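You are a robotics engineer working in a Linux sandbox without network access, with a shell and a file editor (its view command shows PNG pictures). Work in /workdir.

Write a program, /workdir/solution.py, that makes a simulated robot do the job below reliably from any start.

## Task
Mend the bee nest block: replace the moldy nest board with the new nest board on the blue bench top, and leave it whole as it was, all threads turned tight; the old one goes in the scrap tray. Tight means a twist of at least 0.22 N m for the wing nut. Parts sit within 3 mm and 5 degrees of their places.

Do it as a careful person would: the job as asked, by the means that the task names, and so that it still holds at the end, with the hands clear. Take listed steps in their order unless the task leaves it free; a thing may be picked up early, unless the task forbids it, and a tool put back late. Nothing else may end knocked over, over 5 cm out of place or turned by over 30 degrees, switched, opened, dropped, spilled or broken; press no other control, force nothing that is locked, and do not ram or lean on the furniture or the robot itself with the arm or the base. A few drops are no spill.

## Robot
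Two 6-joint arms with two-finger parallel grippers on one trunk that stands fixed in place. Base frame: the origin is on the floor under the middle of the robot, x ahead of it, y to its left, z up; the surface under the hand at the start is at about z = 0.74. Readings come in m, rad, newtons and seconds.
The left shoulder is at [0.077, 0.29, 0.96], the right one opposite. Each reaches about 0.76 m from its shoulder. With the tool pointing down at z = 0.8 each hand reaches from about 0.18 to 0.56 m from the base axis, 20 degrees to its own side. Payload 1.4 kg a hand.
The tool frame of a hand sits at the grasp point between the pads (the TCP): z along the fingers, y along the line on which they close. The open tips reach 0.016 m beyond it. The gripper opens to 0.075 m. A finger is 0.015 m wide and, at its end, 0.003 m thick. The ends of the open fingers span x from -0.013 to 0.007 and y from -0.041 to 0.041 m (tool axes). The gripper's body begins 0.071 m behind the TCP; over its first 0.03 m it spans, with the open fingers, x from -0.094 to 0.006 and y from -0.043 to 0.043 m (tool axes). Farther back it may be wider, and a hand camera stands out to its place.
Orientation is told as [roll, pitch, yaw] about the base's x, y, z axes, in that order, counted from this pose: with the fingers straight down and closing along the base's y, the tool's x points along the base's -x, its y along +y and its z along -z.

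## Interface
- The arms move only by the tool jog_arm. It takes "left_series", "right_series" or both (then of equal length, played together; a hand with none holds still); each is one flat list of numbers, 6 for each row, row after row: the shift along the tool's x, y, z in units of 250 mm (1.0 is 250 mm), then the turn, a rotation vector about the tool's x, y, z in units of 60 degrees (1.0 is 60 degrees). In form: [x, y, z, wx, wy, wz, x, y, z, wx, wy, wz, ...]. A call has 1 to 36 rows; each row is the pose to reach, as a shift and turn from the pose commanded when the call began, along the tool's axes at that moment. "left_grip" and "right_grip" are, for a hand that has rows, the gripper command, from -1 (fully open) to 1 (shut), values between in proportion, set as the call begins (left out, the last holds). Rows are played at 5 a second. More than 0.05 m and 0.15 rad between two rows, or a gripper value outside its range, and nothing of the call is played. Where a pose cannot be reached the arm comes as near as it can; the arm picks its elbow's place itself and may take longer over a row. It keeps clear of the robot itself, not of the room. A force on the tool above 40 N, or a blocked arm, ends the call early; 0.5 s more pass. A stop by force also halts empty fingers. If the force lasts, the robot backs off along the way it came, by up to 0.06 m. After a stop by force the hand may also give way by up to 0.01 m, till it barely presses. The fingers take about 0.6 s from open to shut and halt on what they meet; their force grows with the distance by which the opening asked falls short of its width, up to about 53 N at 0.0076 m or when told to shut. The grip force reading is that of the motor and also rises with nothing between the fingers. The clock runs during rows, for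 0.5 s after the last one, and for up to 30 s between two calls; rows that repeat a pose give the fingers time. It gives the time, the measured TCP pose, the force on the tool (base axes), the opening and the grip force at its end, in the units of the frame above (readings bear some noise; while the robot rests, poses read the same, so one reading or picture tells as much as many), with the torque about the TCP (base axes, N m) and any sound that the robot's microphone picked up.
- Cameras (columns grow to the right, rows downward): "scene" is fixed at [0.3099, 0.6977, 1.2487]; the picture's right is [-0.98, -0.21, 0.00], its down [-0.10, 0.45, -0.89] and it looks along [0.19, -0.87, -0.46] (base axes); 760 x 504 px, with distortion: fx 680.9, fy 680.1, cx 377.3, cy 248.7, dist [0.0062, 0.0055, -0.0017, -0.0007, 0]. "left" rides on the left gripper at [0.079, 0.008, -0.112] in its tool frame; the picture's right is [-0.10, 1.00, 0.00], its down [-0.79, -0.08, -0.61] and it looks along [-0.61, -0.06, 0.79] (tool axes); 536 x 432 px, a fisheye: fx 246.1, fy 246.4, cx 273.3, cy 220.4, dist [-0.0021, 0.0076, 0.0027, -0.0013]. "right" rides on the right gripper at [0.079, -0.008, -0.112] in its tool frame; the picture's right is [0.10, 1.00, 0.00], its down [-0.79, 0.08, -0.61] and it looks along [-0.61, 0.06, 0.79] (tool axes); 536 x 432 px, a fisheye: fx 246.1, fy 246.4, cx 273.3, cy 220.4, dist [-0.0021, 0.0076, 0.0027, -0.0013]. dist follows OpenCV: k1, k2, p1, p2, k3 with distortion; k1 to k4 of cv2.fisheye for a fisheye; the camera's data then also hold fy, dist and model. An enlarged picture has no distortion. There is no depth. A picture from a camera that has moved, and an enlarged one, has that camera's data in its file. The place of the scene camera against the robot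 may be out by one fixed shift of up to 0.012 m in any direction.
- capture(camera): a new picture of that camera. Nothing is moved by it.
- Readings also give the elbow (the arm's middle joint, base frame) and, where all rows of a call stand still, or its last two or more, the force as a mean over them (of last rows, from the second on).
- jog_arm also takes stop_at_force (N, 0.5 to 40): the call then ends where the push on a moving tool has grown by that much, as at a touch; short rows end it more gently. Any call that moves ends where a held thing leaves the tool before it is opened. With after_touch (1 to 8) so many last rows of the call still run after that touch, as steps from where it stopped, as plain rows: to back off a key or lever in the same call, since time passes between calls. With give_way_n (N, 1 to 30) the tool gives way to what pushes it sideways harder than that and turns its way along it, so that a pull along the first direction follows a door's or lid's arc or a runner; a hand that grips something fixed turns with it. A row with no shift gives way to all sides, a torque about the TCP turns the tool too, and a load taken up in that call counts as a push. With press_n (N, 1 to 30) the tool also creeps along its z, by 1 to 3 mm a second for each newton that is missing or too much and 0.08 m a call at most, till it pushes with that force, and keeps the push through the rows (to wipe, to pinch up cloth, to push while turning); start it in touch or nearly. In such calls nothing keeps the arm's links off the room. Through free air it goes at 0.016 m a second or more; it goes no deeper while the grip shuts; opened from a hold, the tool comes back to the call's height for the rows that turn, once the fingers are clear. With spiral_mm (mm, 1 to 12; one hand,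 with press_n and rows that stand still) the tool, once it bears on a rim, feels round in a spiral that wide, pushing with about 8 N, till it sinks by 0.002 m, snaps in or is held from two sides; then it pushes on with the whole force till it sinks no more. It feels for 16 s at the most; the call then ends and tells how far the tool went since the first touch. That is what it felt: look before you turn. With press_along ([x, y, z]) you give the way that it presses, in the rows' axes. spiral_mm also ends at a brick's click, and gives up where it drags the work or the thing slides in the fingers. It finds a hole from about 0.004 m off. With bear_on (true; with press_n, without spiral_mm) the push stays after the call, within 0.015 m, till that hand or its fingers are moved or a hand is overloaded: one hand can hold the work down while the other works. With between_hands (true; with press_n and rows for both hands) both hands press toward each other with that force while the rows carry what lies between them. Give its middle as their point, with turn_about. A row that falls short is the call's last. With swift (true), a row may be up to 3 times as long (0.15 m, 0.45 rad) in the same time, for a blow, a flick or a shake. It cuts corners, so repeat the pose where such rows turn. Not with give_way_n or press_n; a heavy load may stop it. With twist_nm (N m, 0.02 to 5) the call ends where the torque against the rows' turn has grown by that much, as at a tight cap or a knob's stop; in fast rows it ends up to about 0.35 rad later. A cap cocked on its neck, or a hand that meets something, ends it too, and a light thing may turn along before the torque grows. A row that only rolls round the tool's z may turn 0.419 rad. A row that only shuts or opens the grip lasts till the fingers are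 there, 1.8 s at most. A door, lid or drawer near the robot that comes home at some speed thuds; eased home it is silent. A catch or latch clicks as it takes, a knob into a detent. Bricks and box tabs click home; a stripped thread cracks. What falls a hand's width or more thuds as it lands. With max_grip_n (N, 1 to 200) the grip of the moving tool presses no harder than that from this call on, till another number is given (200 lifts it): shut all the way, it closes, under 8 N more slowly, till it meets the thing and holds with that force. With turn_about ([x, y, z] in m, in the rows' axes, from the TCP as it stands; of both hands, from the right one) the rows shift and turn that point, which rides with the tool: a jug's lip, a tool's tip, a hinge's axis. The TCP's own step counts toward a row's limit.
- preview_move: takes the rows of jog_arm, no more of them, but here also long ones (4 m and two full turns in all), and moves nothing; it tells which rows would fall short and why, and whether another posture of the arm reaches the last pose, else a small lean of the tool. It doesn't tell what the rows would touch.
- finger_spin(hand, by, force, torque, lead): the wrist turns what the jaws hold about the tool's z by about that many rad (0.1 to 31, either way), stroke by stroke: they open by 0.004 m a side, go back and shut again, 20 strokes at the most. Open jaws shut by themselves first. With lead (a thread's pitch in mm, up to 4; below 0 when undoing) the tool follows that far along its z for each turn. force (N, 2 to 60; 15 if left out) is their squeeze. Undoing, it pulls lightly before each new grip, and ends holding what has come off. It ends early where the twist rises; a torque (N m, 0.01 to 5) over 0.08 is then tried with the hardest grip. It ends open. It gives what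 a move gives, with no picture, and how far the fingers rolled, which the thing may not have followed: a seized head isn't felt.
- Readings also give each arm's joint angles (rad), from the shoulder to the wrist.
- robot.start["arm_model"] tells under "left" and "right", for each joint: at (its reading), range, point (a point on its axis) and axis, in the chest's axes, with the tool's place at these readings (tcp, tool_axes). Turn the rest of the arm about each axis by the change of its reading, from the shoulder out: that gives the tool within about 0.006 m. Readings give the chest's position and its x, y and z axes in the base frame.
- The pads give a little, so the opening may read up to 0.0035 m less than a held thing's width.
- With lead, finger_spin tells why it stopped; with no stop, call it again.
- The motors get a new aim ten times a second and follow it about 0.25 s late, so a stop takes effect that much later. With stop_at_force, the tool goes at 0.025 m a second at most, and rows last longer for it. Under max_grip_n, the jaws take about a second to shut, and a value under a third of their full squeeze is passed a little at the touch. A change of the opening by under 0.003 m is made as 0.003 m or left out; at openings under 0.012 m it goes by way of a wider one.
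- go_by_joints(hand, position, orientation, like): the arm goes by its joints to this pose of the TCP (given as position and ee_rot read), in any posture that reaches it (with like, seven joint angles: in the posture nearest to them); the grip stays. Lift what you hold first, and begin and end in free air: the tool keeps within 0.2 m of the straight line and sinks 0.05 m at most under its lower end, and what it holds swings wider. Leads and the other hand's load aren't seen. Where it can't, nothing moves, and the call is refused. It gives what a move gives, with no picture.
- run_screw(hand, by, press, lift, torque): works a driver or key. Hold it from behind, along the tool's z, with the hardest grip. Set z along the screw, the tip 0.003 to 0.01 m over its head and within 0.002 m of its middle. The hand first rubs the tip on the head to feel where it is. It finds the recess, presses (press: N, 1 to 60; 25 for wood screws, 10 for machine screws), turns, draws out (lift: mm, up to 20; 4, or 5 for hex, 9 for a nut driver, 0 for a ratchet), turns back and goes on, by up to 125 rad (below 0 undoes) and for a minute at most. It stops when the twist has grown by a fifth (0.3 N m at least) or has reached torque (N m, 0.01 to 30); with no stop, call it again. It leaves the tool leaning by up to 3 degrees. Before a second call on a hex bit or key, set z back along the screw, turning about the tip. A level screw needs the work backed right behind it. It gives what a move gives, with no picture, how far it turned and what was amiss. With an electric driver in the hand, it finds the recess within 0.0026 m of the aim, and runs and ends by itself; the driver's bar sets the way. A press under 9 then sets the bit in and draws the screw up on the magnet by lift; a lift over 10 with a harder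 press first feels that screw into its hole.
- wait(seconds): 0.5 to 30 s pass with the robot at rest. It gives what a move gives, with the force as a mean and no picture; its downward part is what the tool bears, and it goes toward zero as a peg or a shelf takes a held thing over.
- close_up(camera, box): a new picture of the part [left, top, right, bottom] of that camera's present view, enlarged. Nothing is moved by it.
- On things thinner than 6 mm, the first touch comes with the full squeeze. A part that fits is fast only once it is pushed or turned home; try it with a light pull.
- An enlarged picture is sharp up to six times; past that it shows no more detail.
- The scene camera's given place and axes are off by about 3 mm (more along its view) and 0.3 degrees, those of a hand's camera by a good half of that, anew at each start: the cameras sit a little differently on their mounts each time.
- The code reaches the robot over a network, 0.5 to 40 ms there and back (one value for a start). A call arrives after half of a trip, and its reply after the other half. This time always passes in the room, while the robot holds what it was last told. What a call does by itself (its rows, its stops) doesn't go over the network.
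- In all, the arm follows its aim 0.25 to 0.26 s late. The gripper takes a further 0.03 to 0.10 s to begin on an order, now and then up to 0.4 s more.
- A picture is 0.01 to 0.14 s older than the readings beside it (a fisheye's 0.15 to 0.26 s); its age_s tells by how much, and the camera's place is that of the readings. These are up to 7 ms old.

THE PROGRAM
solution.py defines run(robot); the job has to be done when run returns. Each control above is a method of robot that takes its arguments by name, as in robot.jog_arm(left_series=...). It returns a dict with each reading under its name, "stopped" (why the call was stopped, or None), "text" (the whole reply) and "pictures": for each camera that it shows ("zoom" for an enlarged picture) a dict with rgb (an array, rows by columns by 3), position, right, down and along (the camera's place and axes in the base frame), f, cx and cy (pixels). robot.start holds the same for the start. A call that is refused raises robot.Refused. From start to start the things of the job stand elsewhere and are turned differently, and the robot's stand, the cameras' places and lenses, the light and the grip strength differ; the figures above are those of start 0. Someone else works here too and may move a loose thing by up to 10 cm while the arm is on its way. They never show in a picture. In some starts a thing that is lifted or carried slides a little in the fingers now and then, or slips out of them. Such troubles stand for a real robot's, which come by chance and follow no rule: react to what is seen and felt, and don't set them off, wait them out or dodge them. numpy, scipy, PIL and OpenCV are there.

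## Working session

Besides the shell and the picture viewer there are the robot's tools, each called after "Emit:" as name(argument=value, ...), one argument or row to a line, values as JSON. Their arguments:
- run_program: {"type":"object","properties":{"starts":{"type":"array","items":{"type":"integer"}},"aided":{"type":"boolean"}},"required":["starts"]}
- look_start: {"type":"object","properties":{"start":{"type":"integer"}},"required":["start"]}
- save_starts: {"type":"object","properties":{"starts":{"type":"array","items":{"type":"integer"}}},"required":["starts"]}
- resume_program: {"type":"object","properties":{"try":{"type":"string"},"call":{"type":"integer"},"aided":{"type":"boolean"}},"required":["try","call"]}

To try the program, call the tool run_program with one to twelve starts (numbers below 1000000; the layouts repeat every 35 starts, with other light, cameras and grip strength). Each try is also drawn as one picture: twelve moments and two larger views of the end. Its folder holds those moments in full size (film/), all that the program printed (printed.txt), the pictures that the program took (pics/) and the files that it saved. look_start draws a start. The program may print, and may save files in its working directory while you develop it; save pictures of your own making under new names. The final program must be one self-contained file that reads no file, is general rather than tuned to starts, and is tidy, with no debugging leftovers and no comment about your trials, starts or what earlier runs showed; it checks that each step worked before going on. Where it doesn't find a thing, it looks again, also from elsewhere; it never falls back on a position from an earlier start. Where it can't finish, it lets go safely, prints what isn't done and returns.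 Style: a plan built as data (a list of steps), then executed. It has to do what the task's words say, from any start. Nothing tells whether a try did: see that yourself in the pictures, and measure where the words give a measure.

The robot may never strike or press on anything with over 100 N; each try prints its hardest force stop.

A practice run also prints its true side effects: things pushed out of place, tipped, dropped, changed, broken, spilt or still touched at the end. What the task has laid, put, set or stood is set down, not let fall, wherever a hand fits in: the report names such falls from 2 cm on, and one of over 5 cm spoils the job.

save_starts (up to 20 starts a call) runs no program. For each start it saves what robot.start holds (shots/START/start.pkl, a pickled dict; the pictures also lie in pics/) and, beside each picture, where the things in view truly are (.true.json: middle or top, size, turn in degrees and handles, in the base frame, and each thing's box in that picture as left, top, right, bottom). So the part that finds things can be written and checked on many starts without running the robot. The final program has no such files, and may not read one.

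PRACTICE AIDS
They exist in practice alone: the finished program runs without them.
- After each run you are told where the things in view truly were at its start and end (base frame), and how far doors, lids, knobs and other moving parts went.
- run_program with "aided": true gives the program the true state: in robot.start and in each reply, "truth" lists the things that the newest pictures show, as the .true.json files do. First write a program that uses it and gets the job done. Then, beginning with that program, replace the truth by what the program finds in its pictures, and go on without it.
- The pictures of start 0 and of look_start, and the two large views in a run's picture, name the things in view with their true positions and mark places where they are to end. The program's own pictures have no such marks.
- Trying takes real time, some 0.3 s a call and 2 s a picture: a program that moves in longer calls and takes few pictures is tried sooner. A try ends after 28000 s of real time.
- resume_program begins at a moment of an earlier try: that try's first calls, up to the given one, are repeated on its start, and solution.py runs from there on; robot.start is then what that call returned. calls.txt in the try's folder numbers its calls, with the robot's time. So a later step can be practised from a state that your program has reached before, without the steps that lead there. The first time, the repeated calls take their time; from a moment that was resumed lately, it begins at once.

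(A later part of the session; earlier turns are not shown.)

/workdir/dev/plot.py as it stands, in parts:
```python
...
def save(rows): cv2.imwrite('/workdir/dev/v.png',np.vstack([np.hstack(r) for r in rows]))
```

Emit:
run_program(
  starts=[271,272,273,274,275,276,277,278,279,280,281,282],
)

```text
start 271: the program ran to its end; ended at 1660 s after 962 calls; force stops 0; side effects: none; picture: runs/057_start271/film.png
truly, at the start (base frame, m): nest board middle [0.505, 0.035, 0.769], turned -30.0 degrees; nest board middle [0.505, 0.035, 0.784], turned -30.0 degrees; nest board middle [0.493, 0.258, 0.747], turned 59.0 degrees; nest board middle [0.505, 0.035, 0.814], turned -30.0 degrees; nest board middle [0.505, 0.035, 0.829], turned -30.0 degrees; roof board middle [0.505, 0.035, 0.845], turned -30.0 degrees; wing nut middle [0.476, -0.015, 0.862], turned -30.0 degrees; wing nut middle [0.534, 0.085, 0.862], turned -30.0 degrees; moldy nest board middle [0.505, 0.035, 0.799], turned -30.0 degrees; scrap tray top [0.563, -0.239, 0.744], turned -58.0 degrees; nest block foot middle [0.505, 0.035, 0.804], turned -30.0 degrees; escape cone middle [0.37, -0.4, 0.766], turned -90.0 degrees; scrap tray middle [0.563, -0.239, 0.751], turned -58.0 degrees; escape cone middle [0.37, -0.47, 0.766], turned -90.0 degrees
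truly, at the end (base frame, m): nest board middle [0.504, 0.035, 0.769], turned -30.0 degrees; nest board middle [0.504, 0.035, 0.784], turned -30.0 degrees; nest board middle [0.504, 0.036, 0.799], turned -30.0 degrees; nest board middle [0.504, 0.036, 0.814], turned -30.0 degrees; nest board middle [0.505, 0.035, 0.829], turned -30.0 degrees; roof board middle [0.505, 0.035, 0.844], turned -30.0 degrees; wing nut middle [0.476, -0.015, 0.862], turned 108.0 degrees; wing nut middle [0.533, 0.085, 0.862], turned 53.0 degrees; moldy nest board middle [0.563, -0.239, 0.751], turned -58.0 degrees; scrap tray top [0.563, -0.239, 0.744], turned -58.0 degrees; escape cone middle [0.37, -0.4, 0.766], turned -90.0 degrees; escape cone middle [0.37, -0.47, 0.766], turned -90.0 degrees; mini hive roof middle [0.42, 0.65, 0.755], turned -90.0 degrees; short batten middle [0.557, -0.427, 0.749], turned 0.0 degrees; short batten middle [0.557, -0.48, 0.749], turned 0.0 degrees
done: find the things on the bench
done: tell which board is moldy
done: note where the block stands
done: bring the block within easy reach
done: take off wing nut 1
done: take off wing nut 2
done: lay the roof aside
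done: lay nest board 5 aside
done: lay nest board 4 aside
done: put the moldy board in the scrap tray
done: put the new nest board on the block
done: put nest board 4 on the block
done: put nest board 5 on the block
done: put the roof on the block
trying to screw wing nut 1 on: wing nut 1 is not where it was
trying to screw wing nut 1 on: wing nut 1 is not where it was
done: screw wing nut 1 on
done: screw wing nut 2 on
done: tighten wing nut 1
done: tighten wing nut 2
done: check that wing nut 1 is still tight
done: check that wing nut 2 is still tight
done: put the block back in its place
done: look the block over
done: put down whatever is still held
done: take the hands away
The nest block is mended.

start 272: the program ran to its end; ended at 1433 s after 840 calls; force stops 0; side effects: none; picture: runs/057_start272/film.png
truly, at the start (base frame, m): nest board middle [0.405, -0.065, 0.769], turned -30.0 degrees; nest board middle [0.405, -0.065, 0.784], turned -30.0 degrees; nest board middle [0.525, 0.129, 0.747], turned 83.0 degrees; nest board middle [0.405, -0.065, 0.814], turned -30.0 degrees; nest board middle [0.405, -0.065, 0.829], turned -30.0 degrees; roof board middle [0.405, -0.065, 0.845], turned -30.0 degrees; wing nut middle [0.376, -0.115, 0.862], turned -30.0 degrees; wing nut middle [0.434, -0.015, 0.862], turned -30.0 degrees; moldy nest board middle [0.405, -0.065, 0.799], turned -30.0 degrees; scrap tray top [0.493, -0.326, 0.744], turned -88.0 degrees; nest block foot middle [0.405, -0.065, 0.804], turned -30.0 degrees; scrap tray middle [0.493, -0.326, 0.751], turned -88.0 degrees; escape cone middle [0.27, -0.5, 0.766], turned -90.0 degrees
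truly, at the end (base frame, m): nest board middle [0.405, -0.066, 0.769], turned -30.0 degrees; nest board middle [0.405, -0.066, 0.784], turned -30.0 degrees; nest board middle [0.405, -0.065, 0.799], turned -30.0 degrees; nest board middle [0.405, -0.065, 0.814], turned -30.0 degrees; nest board middle [0.406, -0.065, 0.829], turned -30.0 degrees; roof board middle [0.406, -0.065, 0.844], turned -30.0 degrees; wing nut middle [0.376, -0.115, 0.862], turned 103.0 degrees; wing nut middle [0.434, -0.015, 0.862], turned -66.0 degrees; moldy nest board middle [0.495, -0.327, 0.751], turned -89.0 degrees; scrap tray top [0.493, -0.326, 0.744], turned -88.0 degrees; escape cone middle [0.27, -0.5, 0.766], turned -90.0 degrees; escape cone middle [0.27, -0.57, 0.766], turned -90.0 degrees; mini hive roof middle [0.32, 0.55, 0.755], turned -90.0 degrees; mini frame middle [0.5, 0.477, 0.795], turned -90.0 degrees; frame feeder middle [0.5, 0.432, 0.795], turned -90.0 degrees; short batten middle [0.457, -0.527, 0.749], turned 0.0 degrees
done: find the things on the bench
done: tell which board is moldy
done: note where the block stands
done: bring the block within easy reach
done: take off wing nut 1
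done: take off wing nut 2
done: lay the roof aside
done: lay nest board 5 aside
done: lay nest board 4 aside
done: put the moldy board in the scrap tray
done: put the new nest board on the block
done: put nest board 4 on the block
done: put nest board 5 on the block
done: put the roof on the block
done: screw wing nut 1 on
done: screw wing nut 2 on
done: tighten wing nut 1
done: tighten wing nut 2
done: check that wing nut 1 is still tight
done: check that wing nut 2 is still tight
done: put the block back in its place
done: look the block over
done: put down whatever is still held
done: take the hands away
The nest block is mended.

start 273: the program ran to its end; ended at 1476 s after 872 calls; force stops 0; side effects: none; picture: runs/057_start273/film.png
truly, at the start (base frame, m): nest board middle [0.455, 0.035, 0.769], turned -30.0 degrees; nest board middle [0.455, 0.035, 0.784], turned -30.0 degrees; nest board middle [0.544, 0.271, 0.747], turned 87.0 degrees; nest board middle [0.455, 0.035, 0.814], turned -30.0 degrees; nest board middle [0.455, 0.035, 0.829], turned -30.0 degrees; roof board middle [0.455, 0.035, 0.845], turned -30.0 degrees; wing nut middle [0.426, -0.015, 0.862], turned -30.0 degrees; wing nut middle [0.484, 0.085, 0.862], turned -30.0 degrees; moldy nest board middle [0.455, 0.035, 0.799], turned -30.0 degrees; scrap tray top [0.462, -0.227, 0.744], turned -79.0 degrees; scrap tray middle [0.462, -0.227, 0.751], turned -79.0 degrees; nest block foot middle [0.455, 0.035, 0.804], turned -30.0 degrees; escape cone middle [0.32, -0.4, 0.766], turned -90.0 degrees; escape cone middle [0.32, -0.47, 0.766], turned -90.0 degrees; short batten middle [0.507, -0.427, 0.749], turned 0.0 degrees; leaflet middle [0.715, -0.086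, 0.873], turned -90.0 degrees
truly, at the end (base frame, m): nest board middle [0.455, 0.035, 0.769], turned -30.0 degrees; nest board middle [0.455, 0.034, 0.784], turned -30.0 degrees; nest board middle [0.455, 0.034, 0.799], turned -30.0 degrees; nest board middle [0.455, 0.034, 0.814], turned -30.0 degrees; nest board middle [0.455, 0.034, 0.829], turned -30.0 degrees; roof board middle [0.456, 0.034, 0.844], turned -30.0 degrees; wing nut middle [0.427, -0.016, 0.862], turned 103.0 degrees; wing nut middle [0.485, 0.085, 0.862], turned 44.0 degrees; moldy nest board middle [0.463, -0.226, 0.751], turned -79.0 degrees; scrap tray top [0.462, -0.227, 0.744], turned -79.0 degrees; escape cone middle [0.32, -0.4, 0.766], turned -90.0 degrees; escape cone middle [0.32, -0.47, 0.766], turned -90.0 degrees; mini hive roof middle [0.37, 0.65, 0.755], turned -90.0 degrees; short batten middle [0.507, -0.427, 0.749], turned 0.0 degrees; short batten middle [0.507, -0.48, 0.749], turned 0.0 degrees; scrap tray middle [0.462, -0.227, 0.751], turned -79.0 degrees
done: find the things on the bench
done: tell which board is moldy
done: note where the block stands
done: bring the block within easy reach
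done: take off wing nut 1
done: take off wing nut 2
done: lay the roof aside
done: lay nest board 5 aside
done: lay nest board 4 aside
done: put the moldy board in the scrap tray
done: put the new nest board on the block
done: put nest board 4 on the block
done: put nest board 5 on the block
done: put the roof on the block
done: screw wing nut 1 on
done: screw wing nut 2 on
done: tighten wing nut 1
done: tighten wing nut 2
done: check that wing nut 1 is still tight
done: check that wing nut 2 is still tight
done: put the block back in its place
done: look the block over
done: put down whatever is still held
done: take the hands away
The nest block is mended.

start 274: the program ran to its end; ended at 1454 s after 869 calls; force stops 0; side effects: none; picture: runs/057_start274/film.png
truly, at the start (base frame, m): nest board middle [0.455, 0.035, 0.769], turned -30.0 degrees; nest board middle [0.455, 0.035, 0.784], turned -30.0 degrees; nest board middle [0.506, 0.238, 0.747], turned -162.0 degrees; nest board middle [0.455, 0.035, 0.814], turned -30.0 degrees; nest board middle [0.455, 0.035, 0.829], turned -30.0 degrees; roof board middle [0.455, 0.035, 0.845], turned -30.0 degrees; wing nut middle [0.426, -0.015, 0.862], turned -30.0 degrees; wing nut middle [0.484, 0.085, 0.862], turned -30.0 degrees; moldy nest board middle [0.455, 0.035, 0.799], turned -30.0 degrees; scrap tray top [0.419, -0.233, 0.744], turned -67.0 degrees; scrap tray middle [0.419, -0.233, 0.751], turned -67.0 degrees; nest block foot middle [0.455, 0.035, 0.804], turned -30.0 degrees; escape cone middle [0.32, -0.4, 0.766], turned -90.0 degrees; escape cone middle [0.32, -0.47, 0.766], turned -90.0 degrees; short batten middle [0.507, -0.427, 0.749], turned 0.0 degrees
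truly, at the end (base frame, m): nest board middle [0.455, 0.033, 0.769], turned -30.0 degrees; nest board middle [0.455, 0.033, 0.784], turned -30.0 degrees; nest board middle [0.455, 0.033, 0.799], turned 150.0 degrees; nest board middle [0.456, 0.033, 0.814], turned -30.0 degrees; nest board middle [0.456, 0.033, 0.829], turned -30.0 degrees; roof board middle [0.456, 0.034, 0.844], turned -30.0 degrees; wing nut middle [0.427, -0.017, 0.862], turned -78.0 degrees; wing nut middle [0.484, 0.084, 0.862], turned 44.0 degrees; moldy nest board middle [0.421, -0.234, 0.751], turned -67.0 degrees; scrap tray top [0.419, -0.233, 0.744], turned -67.0 degrees; escape cone middle [0.32, -0.4, 0.766], turned -90.0 degrees; escape cone middle [0.32, -0.47, 0.766], turned -90.0 degrees; scrap tray middle [0.419, -0.233, 0.751], turned -67.0 degrees; mini hive roof middle [0.37, 0.65, 0.755], turned -90.0 degrees; short batten middle [0.507, -0.427, 0.749], turned 0.0 degrees; short batten middle [0.507, -0.48, 0.749], turned 0.0 degrees
done: find the things on the bench
done: tell which board is moldy
done: note where the block stands
done: bring the block within easy reach
done: take off wing nut 1
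done: take off wing nut 2
done: lay the roof aside
done: lay nest board 5 aside
done: lay nest board 4 aside
done: put the moldy board in the scrap tray
done: put the new nest board on the block
done: put nest board 4 on the block
done: put nest board 5 on the block
done: put the roof on the block
done: screw wing nut 1 on
done: screw wing nut 2 on
done: tighten wing nut 1
done: tighten wing nut 2
done: check that wing nut 1 is still tight
done: check that wing nut 2 is still tight
done: put the block back in its place
done: look the block over
done: put down whatever is still held
done: take the hands away
The nest block is mended.

start 275: the program ran to its end; ended at 1449 s after 853 calls; force stops 0; side effects: none; picture: runs/057_start275/film.png
truly, at the start (base frame, m): nest board middle [0.405, -0.065, 0.769], turned -30.0 degrees; nest board middle [0.405, -0.065, 0.784], turned -30.0 degrees; nest board middle [0.559, 0.11, 0.747], turned -12.0 degrees; nest board middle [0.405, -0.065, 0.814], turned -30.0 degrees; nest board middle [0.405, -0.065, 0.829], turned -30.0 degrees; roof board middle [0.405, -0.065, 0.845], turned -30.0 degrees; wing nut middle [0.376, -0.115, 0.862], turned -30.0 degrees; wing nut middle [0.434, -0.015, 0.862], turned -30.0 degrees; moldy nest board middle [0.405, -0.065, 0.799], turned -30.0 degrees; scrap tray top [0.434, -0.299, 0.744], turned -58.0 degrees; scrap tray middle [0.434, -0.299, 0.751], turned -58.0 degrees; nest block foot middle [0.405, -0.065, 0.804], turned -30.0 degrees; escape cone middle [0.27, -0.5, 0.766], turned -90.0 degrees; short batten middle [0.457, -0.527, 0.749], turned 0.0 degrees; escape cone middle [0.27, -0.57, 0.766], turned -90.0 degrees; short batten middle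 [0.457, -0.58, 0.749], turned 0.0 degrees
truly, at the end (base frame, m): nest board middle [0.404, -0.066, 0.769], turned -30.0 degrees; nest board middle [0.404, -0.067, 0.784], turned -30.0 degrees; nest board middle [0.404, -0.066, 0.799], turned -30.0 degrees; nest board middle [0.404, -0.066, 0.814], turned -30.0 degrees; nest board middle [0.404, -0.066, 0.829], turned -30.0 degrees; roof board middle [0.405, -0.066, 0.844], turned -30.0 degrees; wing nut middle [0.375, -0.117, 0.862], turned 103.0 degrees; wing nut middle [0.434, -0.016, 0.862], turned -66.0 degrees; moldy nest board middle [0.434, -0.298, 0.751], turned -58.0 degrees; scrap tray top [0.434, -0.299, 0.744], turned -58.0 degrees; escape cone middle [0.27, -0.5, 0.766], turned -90.0 degrees; escape cone middle [0.27, -0.57, 0.766], turned -90.0 degrees; mini hive roof middle [0.32, 0.55, 0.755], turned -90.0 degrees; mini frame middle [0.5, 0.477, 0.795], turned -90.0 degrees; frame feeder middle [0.5, 0.432, 0.795], turned -90.0 degrees; scrap tray middle [0.434, -0.299, 0.751], turned -58.0 degrees
done: find the things on the bench
done: tell which board is moldy
done: note where the block stands
done: bring the block within easy reach
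done: take off wing nut 1
done: take off wing nut 2
done: lay the roof aside
done: lay nest board 5 aside
done: lay nest board 4 aside
done: put the moldy board in the scrap tray
done: put the new nest board on the block
done: put nest board 4 on the block
done: put nest board 5 on the block
done: put the roof on the block
done: screw wing nut 1 on
done: screw wing nut 2 on
done: tighten wing nut 1
done: tighten wing nut 2
done: check that wing nut 1 is still tight
done: check that wing nut 2 is still tight
done: put the block back in its place
done: look the block over
done: put down whatever is still held
done: take the hands away
The nest block is mended.

start 276: the program ran to its end; ended at 1388 s after 833 calls; force stops 0; side effects: none; picture: runs/057_start276/film.png
truly, at the start (base frame, m): nest board middle [0.405, -0.065, 0.769], turned -30.0 degrees; nest board middle [0.405, -0.065, 0.784], turned -30.0 degrees; nest board middle [0.446, 0.136, 0.747], turned 102.0 degrees; nest board middle [0.405, -0.065, 0.814], turned -30.0 degrees; nest board middle [0.405, -0.065, 0.829], turned -30.0 degrees; roof board middle [0.405, -0.065, 0.845], turned -30.0 degrees; wing nut middle [0.376, -0.115, 0.862], turned -30.0 degrees; wing nut middle [0.434, -0.015, 0.862], turned -30.0 degrees; moldy nest board middle [0.405, -0.065, 0.799], turned -30.0 degrees; scrap tray top [0.356, -0.339, 0.744], turned -80.0 degrees; nest block foot middle [0.405, -0.065, 0.804], turned -30.0 degrees; scrap tray middle [0.356, -0.339, 0.751], turned -80.0 degrees; escape cone middle [0.27, -0.5, 0.766], turned -90.0 degrees
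truly, at the end (base frame, m): nest board middle [0.404, -0.065, 0.769], turned -30.0 degrees; nest board middle [0.404, -0.065, 0.784], turned -30.0 degrees; nest board middle [0.404, -0.065, 0.799], turned 150.0 degrees; nest board middle [0.404, -0.065, 0.814], turned -30.0 degrees; nest board middle [0.404, -0.065, 0.829], turned -30.0 degrees; roof board middle [0.404, -0.065, 0.844], turned -30.0 degrees; wing nut middle [0.375, -0.116, 0.862], turned 101.0 degrees; wing nut middle [0.433, -0.015, 0.862], turned -79.0 degrees; moldy nest board middle [0.356, -0.339, 0.751], turned -80.0 degrees; scrap tray top [0.356, -0.339, 0.744], turned -80.0 degrees; escape cone middle [0.27, -0.5, 0.766], turned -90.0 degrees; escape cone middle [0.27, -0.57, 0.766], turned -90.0 degrees; scrap tray middle [0.356, -0.339, 0.751], turned -80.0 degrees; mini hive roof middle [0.32, 0.55, 0.755], turned -90.0 degrees; mini frame middle [0.5, 0.477, 0.795], turned -90.0 degrees; frame feeder middle [0.5, 0.432, 0.795], turned -90.0 degrees
done: find the things on the bench
done: tell which board is moldy
done: note where the block stands
done: bring the block within easy reach
done: take off wing nut 1
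done: take off wing nut 2
done: lay the roof aside
done: lay nest board 5 aside
done: lay nest board 4 aside
done: put the moldy board in the scrap tray
trying to put the new nest board on the block: the new nest board is not where it was
done: put the new nest board on the block
done: put nest board 4 on the block
done: put nest board 5 on the block
done: put the roof on the block
done: screw wing nut 1 on
done: screw wing nut 2 on
done: tighten wing nut 1
done: tighten wing nut 2
done: check that wing nut 1 is still tight
done: check that wing nut 2 is still tight
done: put the block back in its place
done: look the block over
done: put down whatever is still held
done: take the hands away
The nest block is mended.

start 277: the program ran to its end; ended at 1372 s after 810 calls; force stops 0; side effects: none; picture: runs/057_start277/film.png
truly, at the start (base frame, m): nest board middle [0.405, 0.085, 0.769], turned -30.0 degrees; nest board middle [0.405, 0.085, 0.784], turned -30.0 degrees; nest board middle [0.509, 0.315, 0.747], turned -133.0 degrees; nest board middle [0.405, 0.085, 0.814], turned -30.0 degrees; nest board middle [0.405, 0.085, 0.829], turned -30.0 degrees; roof board middle [0.405, 0.085, 0.845], turned -30.0 degrees; wing nut middle [0.376, 0.035, 0.862], turned -30.0 degrees; wing nut middle [0.434, 0.135, 0.862], turned -30.0 degrees; moldy nest board middle [0.405, 0.085, 0.799], turned -30.0 degrees; scrap tray top [0.462, -0.165, 0.744], turned -92.0 degrees; nest block foot middle [0.405, 0.085, 0.804], turned -30.0 degrees; scrap tray middle [0.462, -0.165, 0.751], turned -92.0 degrees; escape cone middle [0.27, -0.35, 0.766], turned -90.0 degrees; escape cone middle [0.27, -0.42, 0.766], turned -90.0 degrees
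truly, at the end (base frame, m): nest board middle [0.404, 0.086, 0.769], turned -30.0 degrees; nest board middle [0.404, 0.086, 0.784], turned -30.0 degrees; nest board middle [0.404, 0.085, 0.799], turned 150.0 degrees; nest board middle [0.404, 0.085, 0.814], turned -30.0 degrees; nest board middle [0.404, 0.085, 0.829], turned -30.0 degrees; roof board middle [0.404, 0.085, 0.844], turned -30.0 degrees; wing nut middle [0.375, 0.036, 0.862], turned 28.0 degrees; wing nut middle [0.433, 0.136, 0.862], turned 41.0 degrees; moldy nest board middle [0.462, -0.167, 0.751], turned -92.0 degrees; scrap tray top [0.462, -0.165, 0.744], turned -92.0 degrees; escape cone middle [0.27, -0.42, 0.766], turned -90.0 degrees; escape cone middle [0.27, -0.35, 0.766], turned -90.0 degrees; short batten middle [0.457, -0.43, 0.749], turned 0.0 degrees; short batten middle [0.457, -0.377, 0.749], turned 0.0 degrees; mini hive roof middle [0.32, 0.7, 0.755], turned -90.0 degrees; frame feeder middle [0.5, 0.582, 0.795], turned -90.0 degrees
done: find the things on the bench
done: tell which board is moldy
done: note where the block stands
done: bring the block within easy reach
done: take off wing nut 1
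done: take off wing nut 2
done: lay the roof aside
done: lay nest board 5 aside
done: lay nest board 4 aside
done: put the moldy board in the scrap tray
done: put the new nest board on the block
done: put nest board 4 on the block
done: put nest board 5 on the block
done: put the roof on the block
done: screw wing nut 1 on
done: screw wing nut 2 on
done: tighten wing nut 1
done: tighten wing nut 2
done: check that wing nut 1 is still tight
done: check that wing nut 2 is still tight
done: put the block back in its place
done: look the block over
done: put down whatever is still held
done: take the hands away
The nest block is mended.

start 278: the program ran to its end; ended at 1348 s after 813 calls; force stops 0; side effects: none; picture: runs/057_start278/film.png
truly, at the start (base frame, m): nest board middle [0.455, 0.085, 0.769], turned -30.0 degrees; nest board middle [0.455, 0.085, 0.784], turned -30.0 degrees; nest board middle [0.519, 0.395, 0.747], turned -173.0 degrees; nest board middle [0.455, 0.085, 0.814], turned -30.0 degrees; nest board middle [0.455, 0.085, 0.829], turned -30.0 degrees; roof board middle [0.455, 0.085, 0.845], turned -30.0 degrees; wing nut middle [0.426, 0.035, 0.862], turned -30.0 degrees; wing nut middle [0.484, 0.135, 0.862], turned -30.0 degrees; moldy nest board middle [0.455, 0.085, 0.799], turned -30.0 degrees; scrap tray top [0.428, -0.175, 0.744], turned -106.0 degrees; nest block foot middle [0.455, 0.085, 0.804], turned -30.0 degrees; scrap tray middle [0.428, -0.175, 0.751], turned -106.0 degrees; escape cone middle [0.32, -0.35, 0.766], turned -90.0 degrees; escape cone middle [0.32, -0.42, 0.766], turned -90.0 degrees
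truly, at the end (base frame, m): nest board middle [0.455, 0.086, 0.769], turned -30.0 degrees; nest board middle [0.455, 0.086, 0.784], turned -30.0 degrees; nest board middle [0.455, 0.086, 0.799], turned 150.0 degrees; nest board middle [0.455, 0.086, 0.814], turned -30.0 degrees; nest board middle [0.455, 0.086, 0.829], turned -30.0 degrees; roof board middle [0.455, 0.087, 0.844], turned -30.0 degrees; wing nut middle [0.426, 0.036, 0.862], turned -151.0 degrees; wing nut middle [0.484, 0.136, 0.862], turned 54.0 degrees; moldy nest board middle [0.425, -0.177, 0.751], turned -106.0 degrees; scrap tray top [0.428, -0.175, 0.744], turned -106.0 degrees; escape cone middle [0.32, -0.42, 0.766], turned -90.0 degrees; escape cone middle [0.32, -0.35, 0.766], turned -90.0 degrees; short batten middle [0.507, -0.43, 0.749], turned 0.0 degrees; short batten middle [0.507, -0.377, 0.749], turned 0.0 degrees; long batten middle [0.297, -0.735, 0.749], turned -90.0 degrees; mini hive roof middle [0.37, 0.7, 0.755], turned -90.0 degrees
done: find the things on the bench
done: tell which board is moldy
done: note where the block stands
done: bring the block within easy reach
done: take off wing nut 1
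done: take off wing nut 2
done: lay the roof aside
done: lay nest board 5 aside
done: lay nest board 4 aside
done: put the moldy board in the scrap tray
done: put the new nest board on the block
done: put nest board 4 on the block
done: put nest board 5 on the block
done: put the roof on the block
done: screw wing nut 1 on
done: screw wing nut 2 on
done: tighten wing nut 1
done: tighten wing nut 2
done: check that wing nut 1 is still tight
done: check that wing nut 2 is still tight
done: put the block back in its place
done: look the block over
done: put down whatever is still held
done: take the hands away
The nest block is mended.

start 279: the program ran to its end; ended at 1471 s after 860 calls; force stops 0; side effects: none; picture: runs/057_start279/film.png
truly, at the start (base frame, m): nest board middle [0.405, 0.035, 0.769], turned -30.0 degrees; nest board middle [0.405, 0.035, 0.784], turned -30.0 degrees; nest board middle [0.37, 0.234, 0.747], turned 103.0 degrees; nest board middle [0.405, 0.035, 0.814], turned -30.0 degrees; nest board middle [0.405, 0.035, 0.829], turned -30.0 degrees; roof board middle [0.405, 0.035, 0.845], turned -30.0 degrees; wing nut middle [0.376, -0.015, 0.862], turned -30.0 degrees; wing nut middle [0.434, 0.085, 0.862], turned -30.0 degrees; moldy nest board middle [0.405, 0.035, 0.799], turned -30.0 degrees; scrap tray top [0.371, -0.246, 0.744], turned -66.0 degrees; nest block foot middle [0.405, 0.035, 0.804], turned -30.0 degrees; scrap tray middle [0.371, -0.246, 0.751], turned -66.0 degrees; escape cone middle [0.27, -0.4, 0.766], turned -90.0 degrees; escape cone middle [0.27, -0.47, 0.766], turned -90.0 degrees
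truly, at the end (base frame, m): nest board middle [0.405, 0.035, 0.769], turned -30.0 degrees; nest board middle [0.405, 0.035, 0.784], turned -30.0 degrees; nest board middle [0.405, 0.036, 0.799], turned 150.0 degrees; nest board middle [0.405, 0.036, 0.814], turned -30.0 degrees; nest board middle [0.405, 0.035, 0.829], turned -30.0 degrees; roof board middle [0.405, 0.035, 0.844], turned -30.0 degrees; wing nut middle [0.376, -0.015, 0.862], turned 107.0 degrees; wing nut middle [0.434, 0.085, 0.862], turned 45.0 degrees; moldy nest board middle [0.372, -0.248, 0.751], turned -66.0 degrees; scrap tray top [0.371, -0.246, 0.744], turned -66.0 degrees; escape cone middle [0.27, -0.4, 0.766], turned -90.0 degrees; escape cone middle [0.27, -0.47, 0.766], turned -90.0 degrees; scrap tray middle [0.371, -0.246, 0.751], turned -66.0 degrees; short batten middle [0.457, -0.427, 0.749], turned 0.0 degrees; short batten middle [0.457, -0.48, 0.749], turned 0.0 degrees; mini hive roof middle [0.32, 0.65, 0.755], turned -90.0 degrees
done: find the things on the bench
done: tell which board is moldy
done: note where the block stands
done: bring the block within easy reach
done: take off wing nut 1
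done: take off wing nut 2
done: lay the roof aside
done: lay nest board 5 aside
done: lay nest board 4 aside
done: put the moldy board in the scrap tray
done: put the new nest board on the block
done: put nest board 4 on the block
done: put nest board 5 on the block
done: put the roof on the block
done: screw wing nut 1 on
done: screw wing nut 2 on
done: tighten wing nut 1
done: tighten wing nut 2
done: check that wing nut 1 is still tight
done: check that wing nut 2 is still tight
done: put the block back in its place
done: look the block over
done: put down whatever is still held
done: take the hands away
The nest block is mended.

start 280: the program ran to its end; ended at 1607 s after 963 calls; force stops 0; side effects: none; picture: runs/057_start280/film.png
truly, at the start (base frame, m): nest board middle [0.455, 0.035, 0.769], turned -30.0 degrees; nest board middle [0.455, 0.035, 0.784], turned -30.0 degrees; nest board middle [0.565, 0.191, 0.747], turned -88.0 degrees; nest board middle [0.455, 0.035, 0.814], turned -30.0 degrees; nest board middle [0.455, 0.035, 0.829], turned -30.0 degrees; roof board middle [0.455, 0.035, 0.845], turned -30.0 degrees; wing nut middle [0.426, -0.015, 0.862], turned -30.0 degrees; wing nut middle [0.484, 0.085, 0.862], turned -30.0 degrees; moldy nest board middle [0.455, 0.035, 0.799], turned -30.0 degrees; scrap tray top [0.561, -0.2, 0.744], turned -118.0 degrees; nest block foot middle [0.455, 0.035, 0.804], turned -30.0 degrees; escape cone middle [0.32, -0.4, 0.766], turned -90.0 degrees; scrap tray middle [0.561, -0.2, 0.751], turned -118.0 degrees
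truly, at the end (base frame, m): nest board middle [0.455, 0.035, 0.769], turned -30.0 degrees; nest board middle [0.455, 0.035, 0.784], turned -30.0 degrees; nest board middle [0.455, 0.036, 0.799], turned 150.0 degrees; nest board middle [0.455, 0.035, 0.814], turned -30.0 degrees; nest board middle [0.455, 0.035, 0.829], turned -30.0 degrees; roof board middle [0.455, 0.035, 0.844], turned -30.0 degrees; wing nut middle [0.426, -0.015, 0.862], turned 103.0 degrees; wing nut middle [0.484, 0.085, 0.862], turned 57.0 degrees; moldy nest board middle [0.566, -0.203, 0.751], turned -118.0 degrees; scrap tray top [0.561, -0.2, 0.744], turned -118.0 degrees; escape cone middle [0.32, -0.4, 0.766], turned -90.0 degrees; escape cone middle [0.32, -0.47, 0.766], turned -90.0 degrees; mini hive roof middle [0.37, 0.65, 0.755], turned -90.0 degrees; short batten middle [0.507, -0.427, 0.749], turned 0.0 degrees; short batten middle [0.507, -0.48, 0.749], turned 0.0 degrees; frame feeder middle [0.55, 0.532, 0.795], turned -90.0 degrees
done: find the things on the bench
done: tell which board is moldy
done: note where the block stands
done: bring the block within easy reach
done: take off wing nut 1
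done: take off wing nut 2
done: lay the roof aside
done: lay nest board 5 aside
done: lay nest board 4 aside
done: put the moldy board in the scrap tray
done: put the new nest board on the block
done: put nest board 4 on the block
done: put nest board 5 on the block
trying to put the roof on the block: the right arm stopped short: stopped in row 5 (right hand): the held thing left the tool; the commanded pose is now the measured one
done: put the roof on the block
done: screw wing nut 1 on
done: screw wing nut 2 on
done: tighten wing nut 1
done: tighten wing nut 2
done: check that wing nut 1 is still tight
done: check that wing nut 2 is still tight
done: put the block back in its place
done: look the block over
done: put down whatever is still held
done: take the hands away
The nest block is mended.

start 281: the program ran to its end; ended at 1479 s after 890 calls; force stops 0; side effects: none; picture: runs/057_start281/film.png
truly, at the start (base frame, m): nest board middle [0.405, 0.085, 0.769], turned -30.0 degrees; nest board middle [0.405, 0.085, 0.784], turned -30.0 degrees; nest board middle [0.376, 0.272, 0.747], turned 116.0 degrees; nest board middle [0.405, 0.085, 0.814], turned -30.0 degrees; nest board middle [0.405, 0.085, 0.829], turned -30.0 degrees; roof board middle [0.405, 0.085, 0.845], turned -30.0 degrees; wing nut middle [0.376, 0.035, 0.862], turned -30.0 degrees; wing nut middle [0.434, 0.135, 0.862], turned -30.0 degrees; moldy nest board middle [0.405, 0.085, 0.799], turned -30.0 degrees; scrap tray top [0.394, -0.133, 0.744], turned -94.0 degrees; nest block foot middle [0.405, 0.085, 0.804], turned -30.0 degrees; scrap tray middle [0.394, -0.133, 0.751], turned -94.0 degrees; escape cone middle [0.27, -0.35, 0.766], turned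 -90.0 degrees; escape cone middle [0.27, -0.42, 0.766], turned -90.0 degrees; short batten middle [0.457, -0.377, 0.749], turned 0.0 degrees
truly, at the end (base frame, m): nest board middle [0.404, 0.086, 0.769], turned -30.0 degrees; nest board middle [0.404, 0.086, 0.784], turned -30.0 degrees; nest board middle [0.404, 0.085, 0.799], turned 150.0 degrees; nest board middle [0.404, 0.086, 0.814], turned -30.0 degrees; nest board middle [0.404, 0.086, 0.829], turned -30.0 degrees; roof board middle [0.404, 0.086, 0.844], turned -30.0 degrees; wing nut middle [0.375, 0.036, 0.862], turned 24.0 degrees; wing nut middle [0.432, 0.136, 0.862], turned 40.0 degrees; moldy nest board middle [0.394, -0.134, 0.751], turned -94.0 degrees; scrap tray top [0.394, -0.133, 0.744], turned -94.0 degrees; escape cone middle [0.27, -0.42, 0.766], turned -90.0 degrees; escape cone middle [0.27, -0.35, 0.766], turned -90.0 degrees; short batten middle [0.457, -0.43, 0.749], turned 0.0 degrees; short batten middle [0.457, -0.377, 0.749], turned 0.0 degrees; frame feeder middle [0.5, 0.582, 0.795], turned -90.0 degrees; mini hive roof middle [0.32, 0.7, 0.755], turned -90.0 degrees
done: find the things on the bench
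done: tell which board is moldy
done: note where the block stands
done: bring the block within easy reach
done: take off wing nut 1
done: take off wing nut 2
done: lay the roof aside
done: lay nest board 5 aside
done: lay nest board 4 aside
done: put the moldy board in the scrap tray
trying to put the new nest board on the block: the new nest board is not where it was
done: put the new nest board on the block
done: put nest board 4 on the block
done: put nest board 5 on the block
done: put the roof on the block
done: screw wing nut 1 on
done: screw wing nut 2 on
done: tighten wing nut 1
done: tighten wing nut 2
done: check that wing nut 1 is still tight
done: check that wing nut 2 is still tight
done: put the block back in its place
done: look the block over
done: put down whatever is still held
done: take the hands away
The nest block is mended.

start 282: the program ran to its end; ended at 1407 s after 852 calls; force stops 0; side effects: none; picture: runs/057_start282/film.png
truly, at the start (base frame, m): nest board middle [0.405, 0.085, 0.769], turned -30.0 degrees; nest board middle [0.405, 0.085, 0.784], turned -30.0 degrees; nest board middle [0.393, 0.307, 0.747], turned 68.0 degrees; nest board middle [0.405, 0.085, 0.814], turned -30.0 degrees; nest board middle [0.405, 0.085, 0.829], turned -30.0 degrees; roof board middle [0.405, 0.085, 0.845], turned -30.0 degrees; wing nut middle [0.376, 0.035, 0.862], turned -30.0 degrees; wing nut middle [0.434, 0.135, 0.862], turned -30.0 degrees; moldy nest board middle [0.405, 0.085, 0.799], turned -30.0 degrees; scrap tray top [0.46, -0.147, 0.744], turned -108.0 degrees; nest block foot middle [0.405, 0.085, 0.804], turned -30.0 degrees; scrap tray middle [0.46, -0.147, 0.751], turned -108.0 degrees;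 escape cone middle [0.27, -0.35, 0.766], turned -90.0 degrees; escape cone middle [0.27, -0.42, 0.766], turned -90.0 degrees; frame feeder middle [0.5, 0.582, 0.795], turned -90.0 degrees
truly, at the end (base frame, m): nest board middle [0.406, 0.085, 0.769], turned -30.0 degrees; nest board middle [0.406, 0.085, 0.784], turned -30.0 degrees; nest board middle [0.406, 0.085, 0.799], turned -30.0 degrees; nest board middle [0.406, 0.085, 0.814], turned -30.0 degrees; nest board middle [0.406, 0.085, 0.829], turned -30.0 degrees; roof board middle [0.406, 0.085, 0.844], turned -30.0 degrees; wing nut middle [0.377, 0.035, 0.862], turned 11.0 degrees; wing nut middle [0.435, 0.135, 0.862], turned 38.0 degrees; moldy nest board middle [0.46, -0.149, 0.751], turned -108.0 degrees; scrap tray top [0.46, -0.147, 0.744], turned -108.0 degrees; escape cone middle [0.27, -0.42, 0.766], turned -90.0 degrees; escape cone middle [0.27, -0.35, 0.766], turned -90.0 degrees; short batten middle [0.457, -0.43, 0.749], turned 0.0 degrees; short batten middle [0.457, -0.377, 0.749], turned 0.0 degrees; frame feeder middle [0.5, 0.582, 0.795], turned -90.0 degrees; mini hive roof middle [0.32, 0.7, 0.755], turned -90.0 degrees
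done: find the things on the bench
done: tell which board is moldy
done: note where the block stands
done: bring the block within easy reach
done: take off wing nut 1
done: take off wing nut 2
done: lay the roof aside
done: lay nest board 5 aside
done: lay nest board 4 aside
done: put the moldy board in the scrap tray
done: put the new nest board on the block
done: put nest board 4 on the block
done: put nest board 5 on the block
done: put the roof on the block
trying to screw wing nut 1 on: wing nut 1 is not where it was
done: screw wing nut 1 on
done: screw wing nut 2 on
done: tighten wing nut 1
done: tighten wing nut 2
done: check that wing nut 1 is still tight
done: check that wing nut 2 is still tight
done: put the block back in its place
done: look the block over
done: put down whatever is still held
done: take the hands away
The nest block is mended.
```

```bash
cd /workdir/runs; cmp ../solution.py ../dev/solution_v14.py && echo same; ls 057_start280 057_start280/film | head -30; tail -3 057_start280/calls.txt | cut -c1-250; python3 - <<'EOF'
from PIL import Image
import glob
ims=[]
for s in range(271,283):
    im=Image.open(f'057_start{s}/film.png').convert('RGB'); w,h=im.size
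    ims.append(im.crop((18,600,622,1000)).resize((480,318)))
M=Image.new('RGB',(480*3,318*4))
for k,im in enumerate(ims): M.paste(im,(480*(k%3),318*(k//3)))
M.save('/workdir/dev/ends14.png')
EOF
```

```text
same
057_start280:
calls.txt
film
film.png
pics
printed.txt
solution.py

057_start280/film:
00_0s.png
01_49s.png
02_93s.png
03_154s.png
04_264s.png
05_371s.png
06_569s.png
07_739s.png
08_910s.png
09_1127s.png
10_1321s.png
11_1607s.png
961 1602.7 s jog_arm
962 1603.6 s jog_arm
963 1606.7 s jog_arm
```

View /workdir/dev/ends14.png

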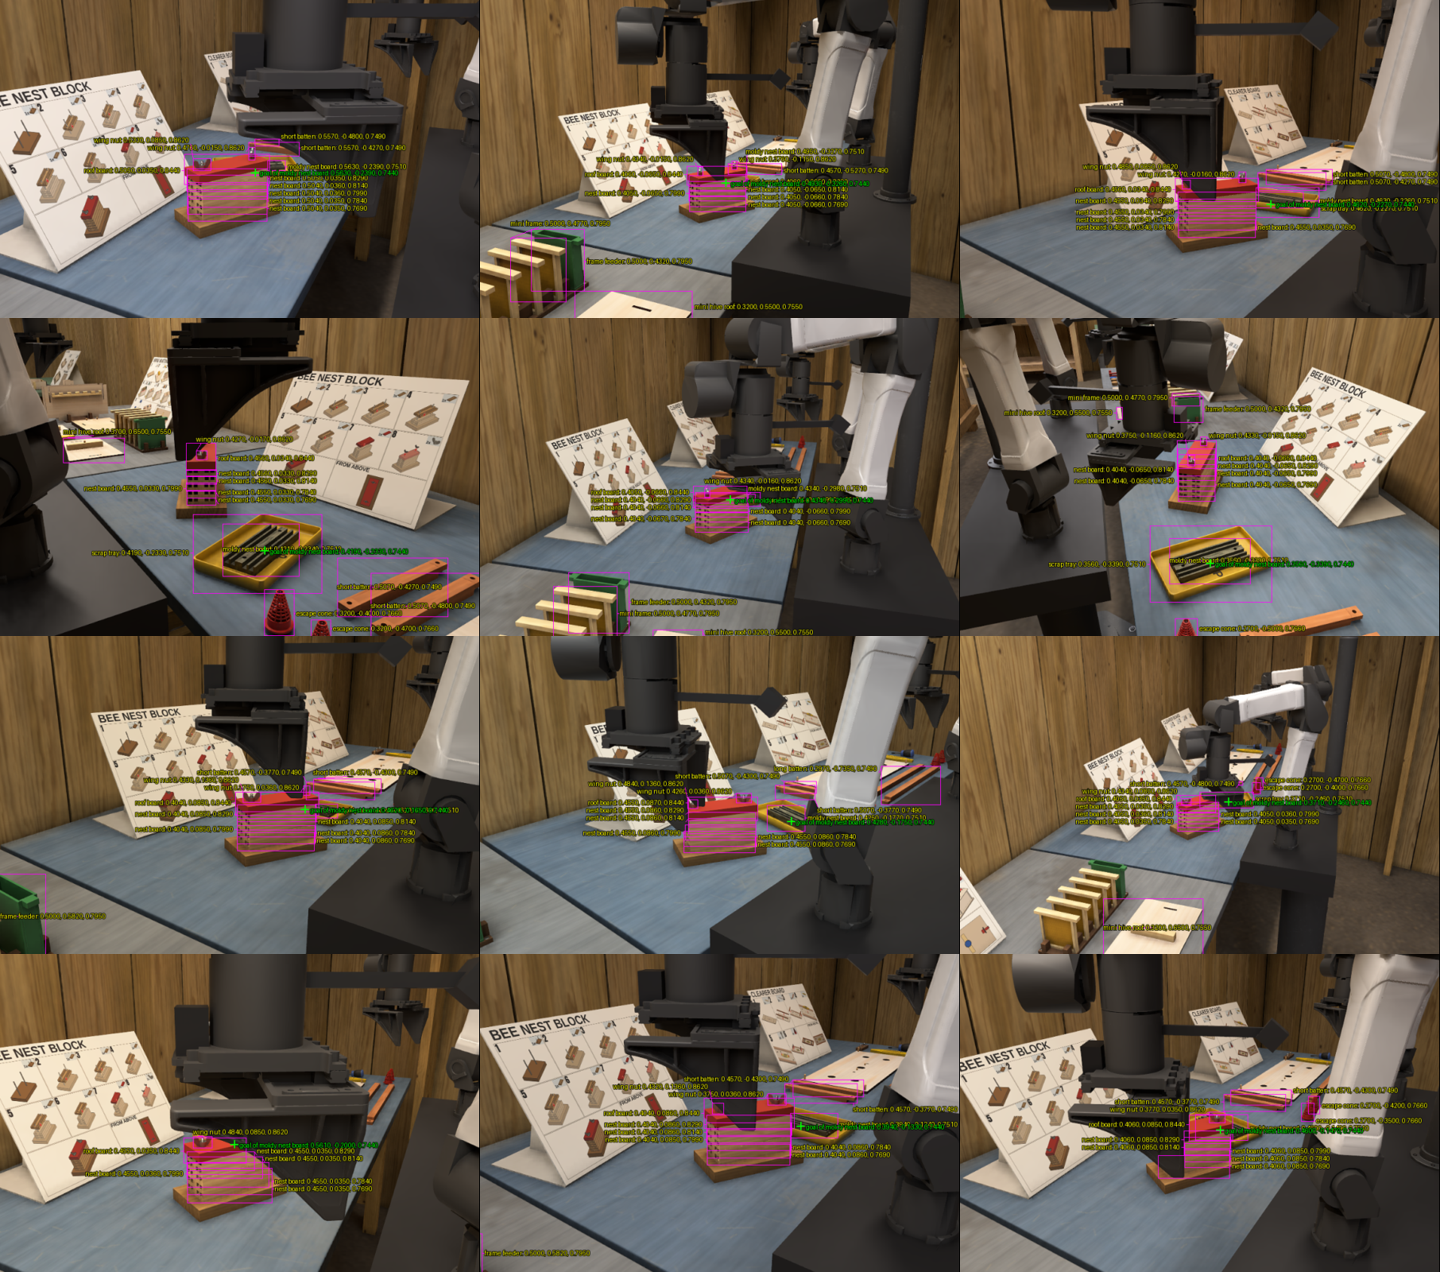

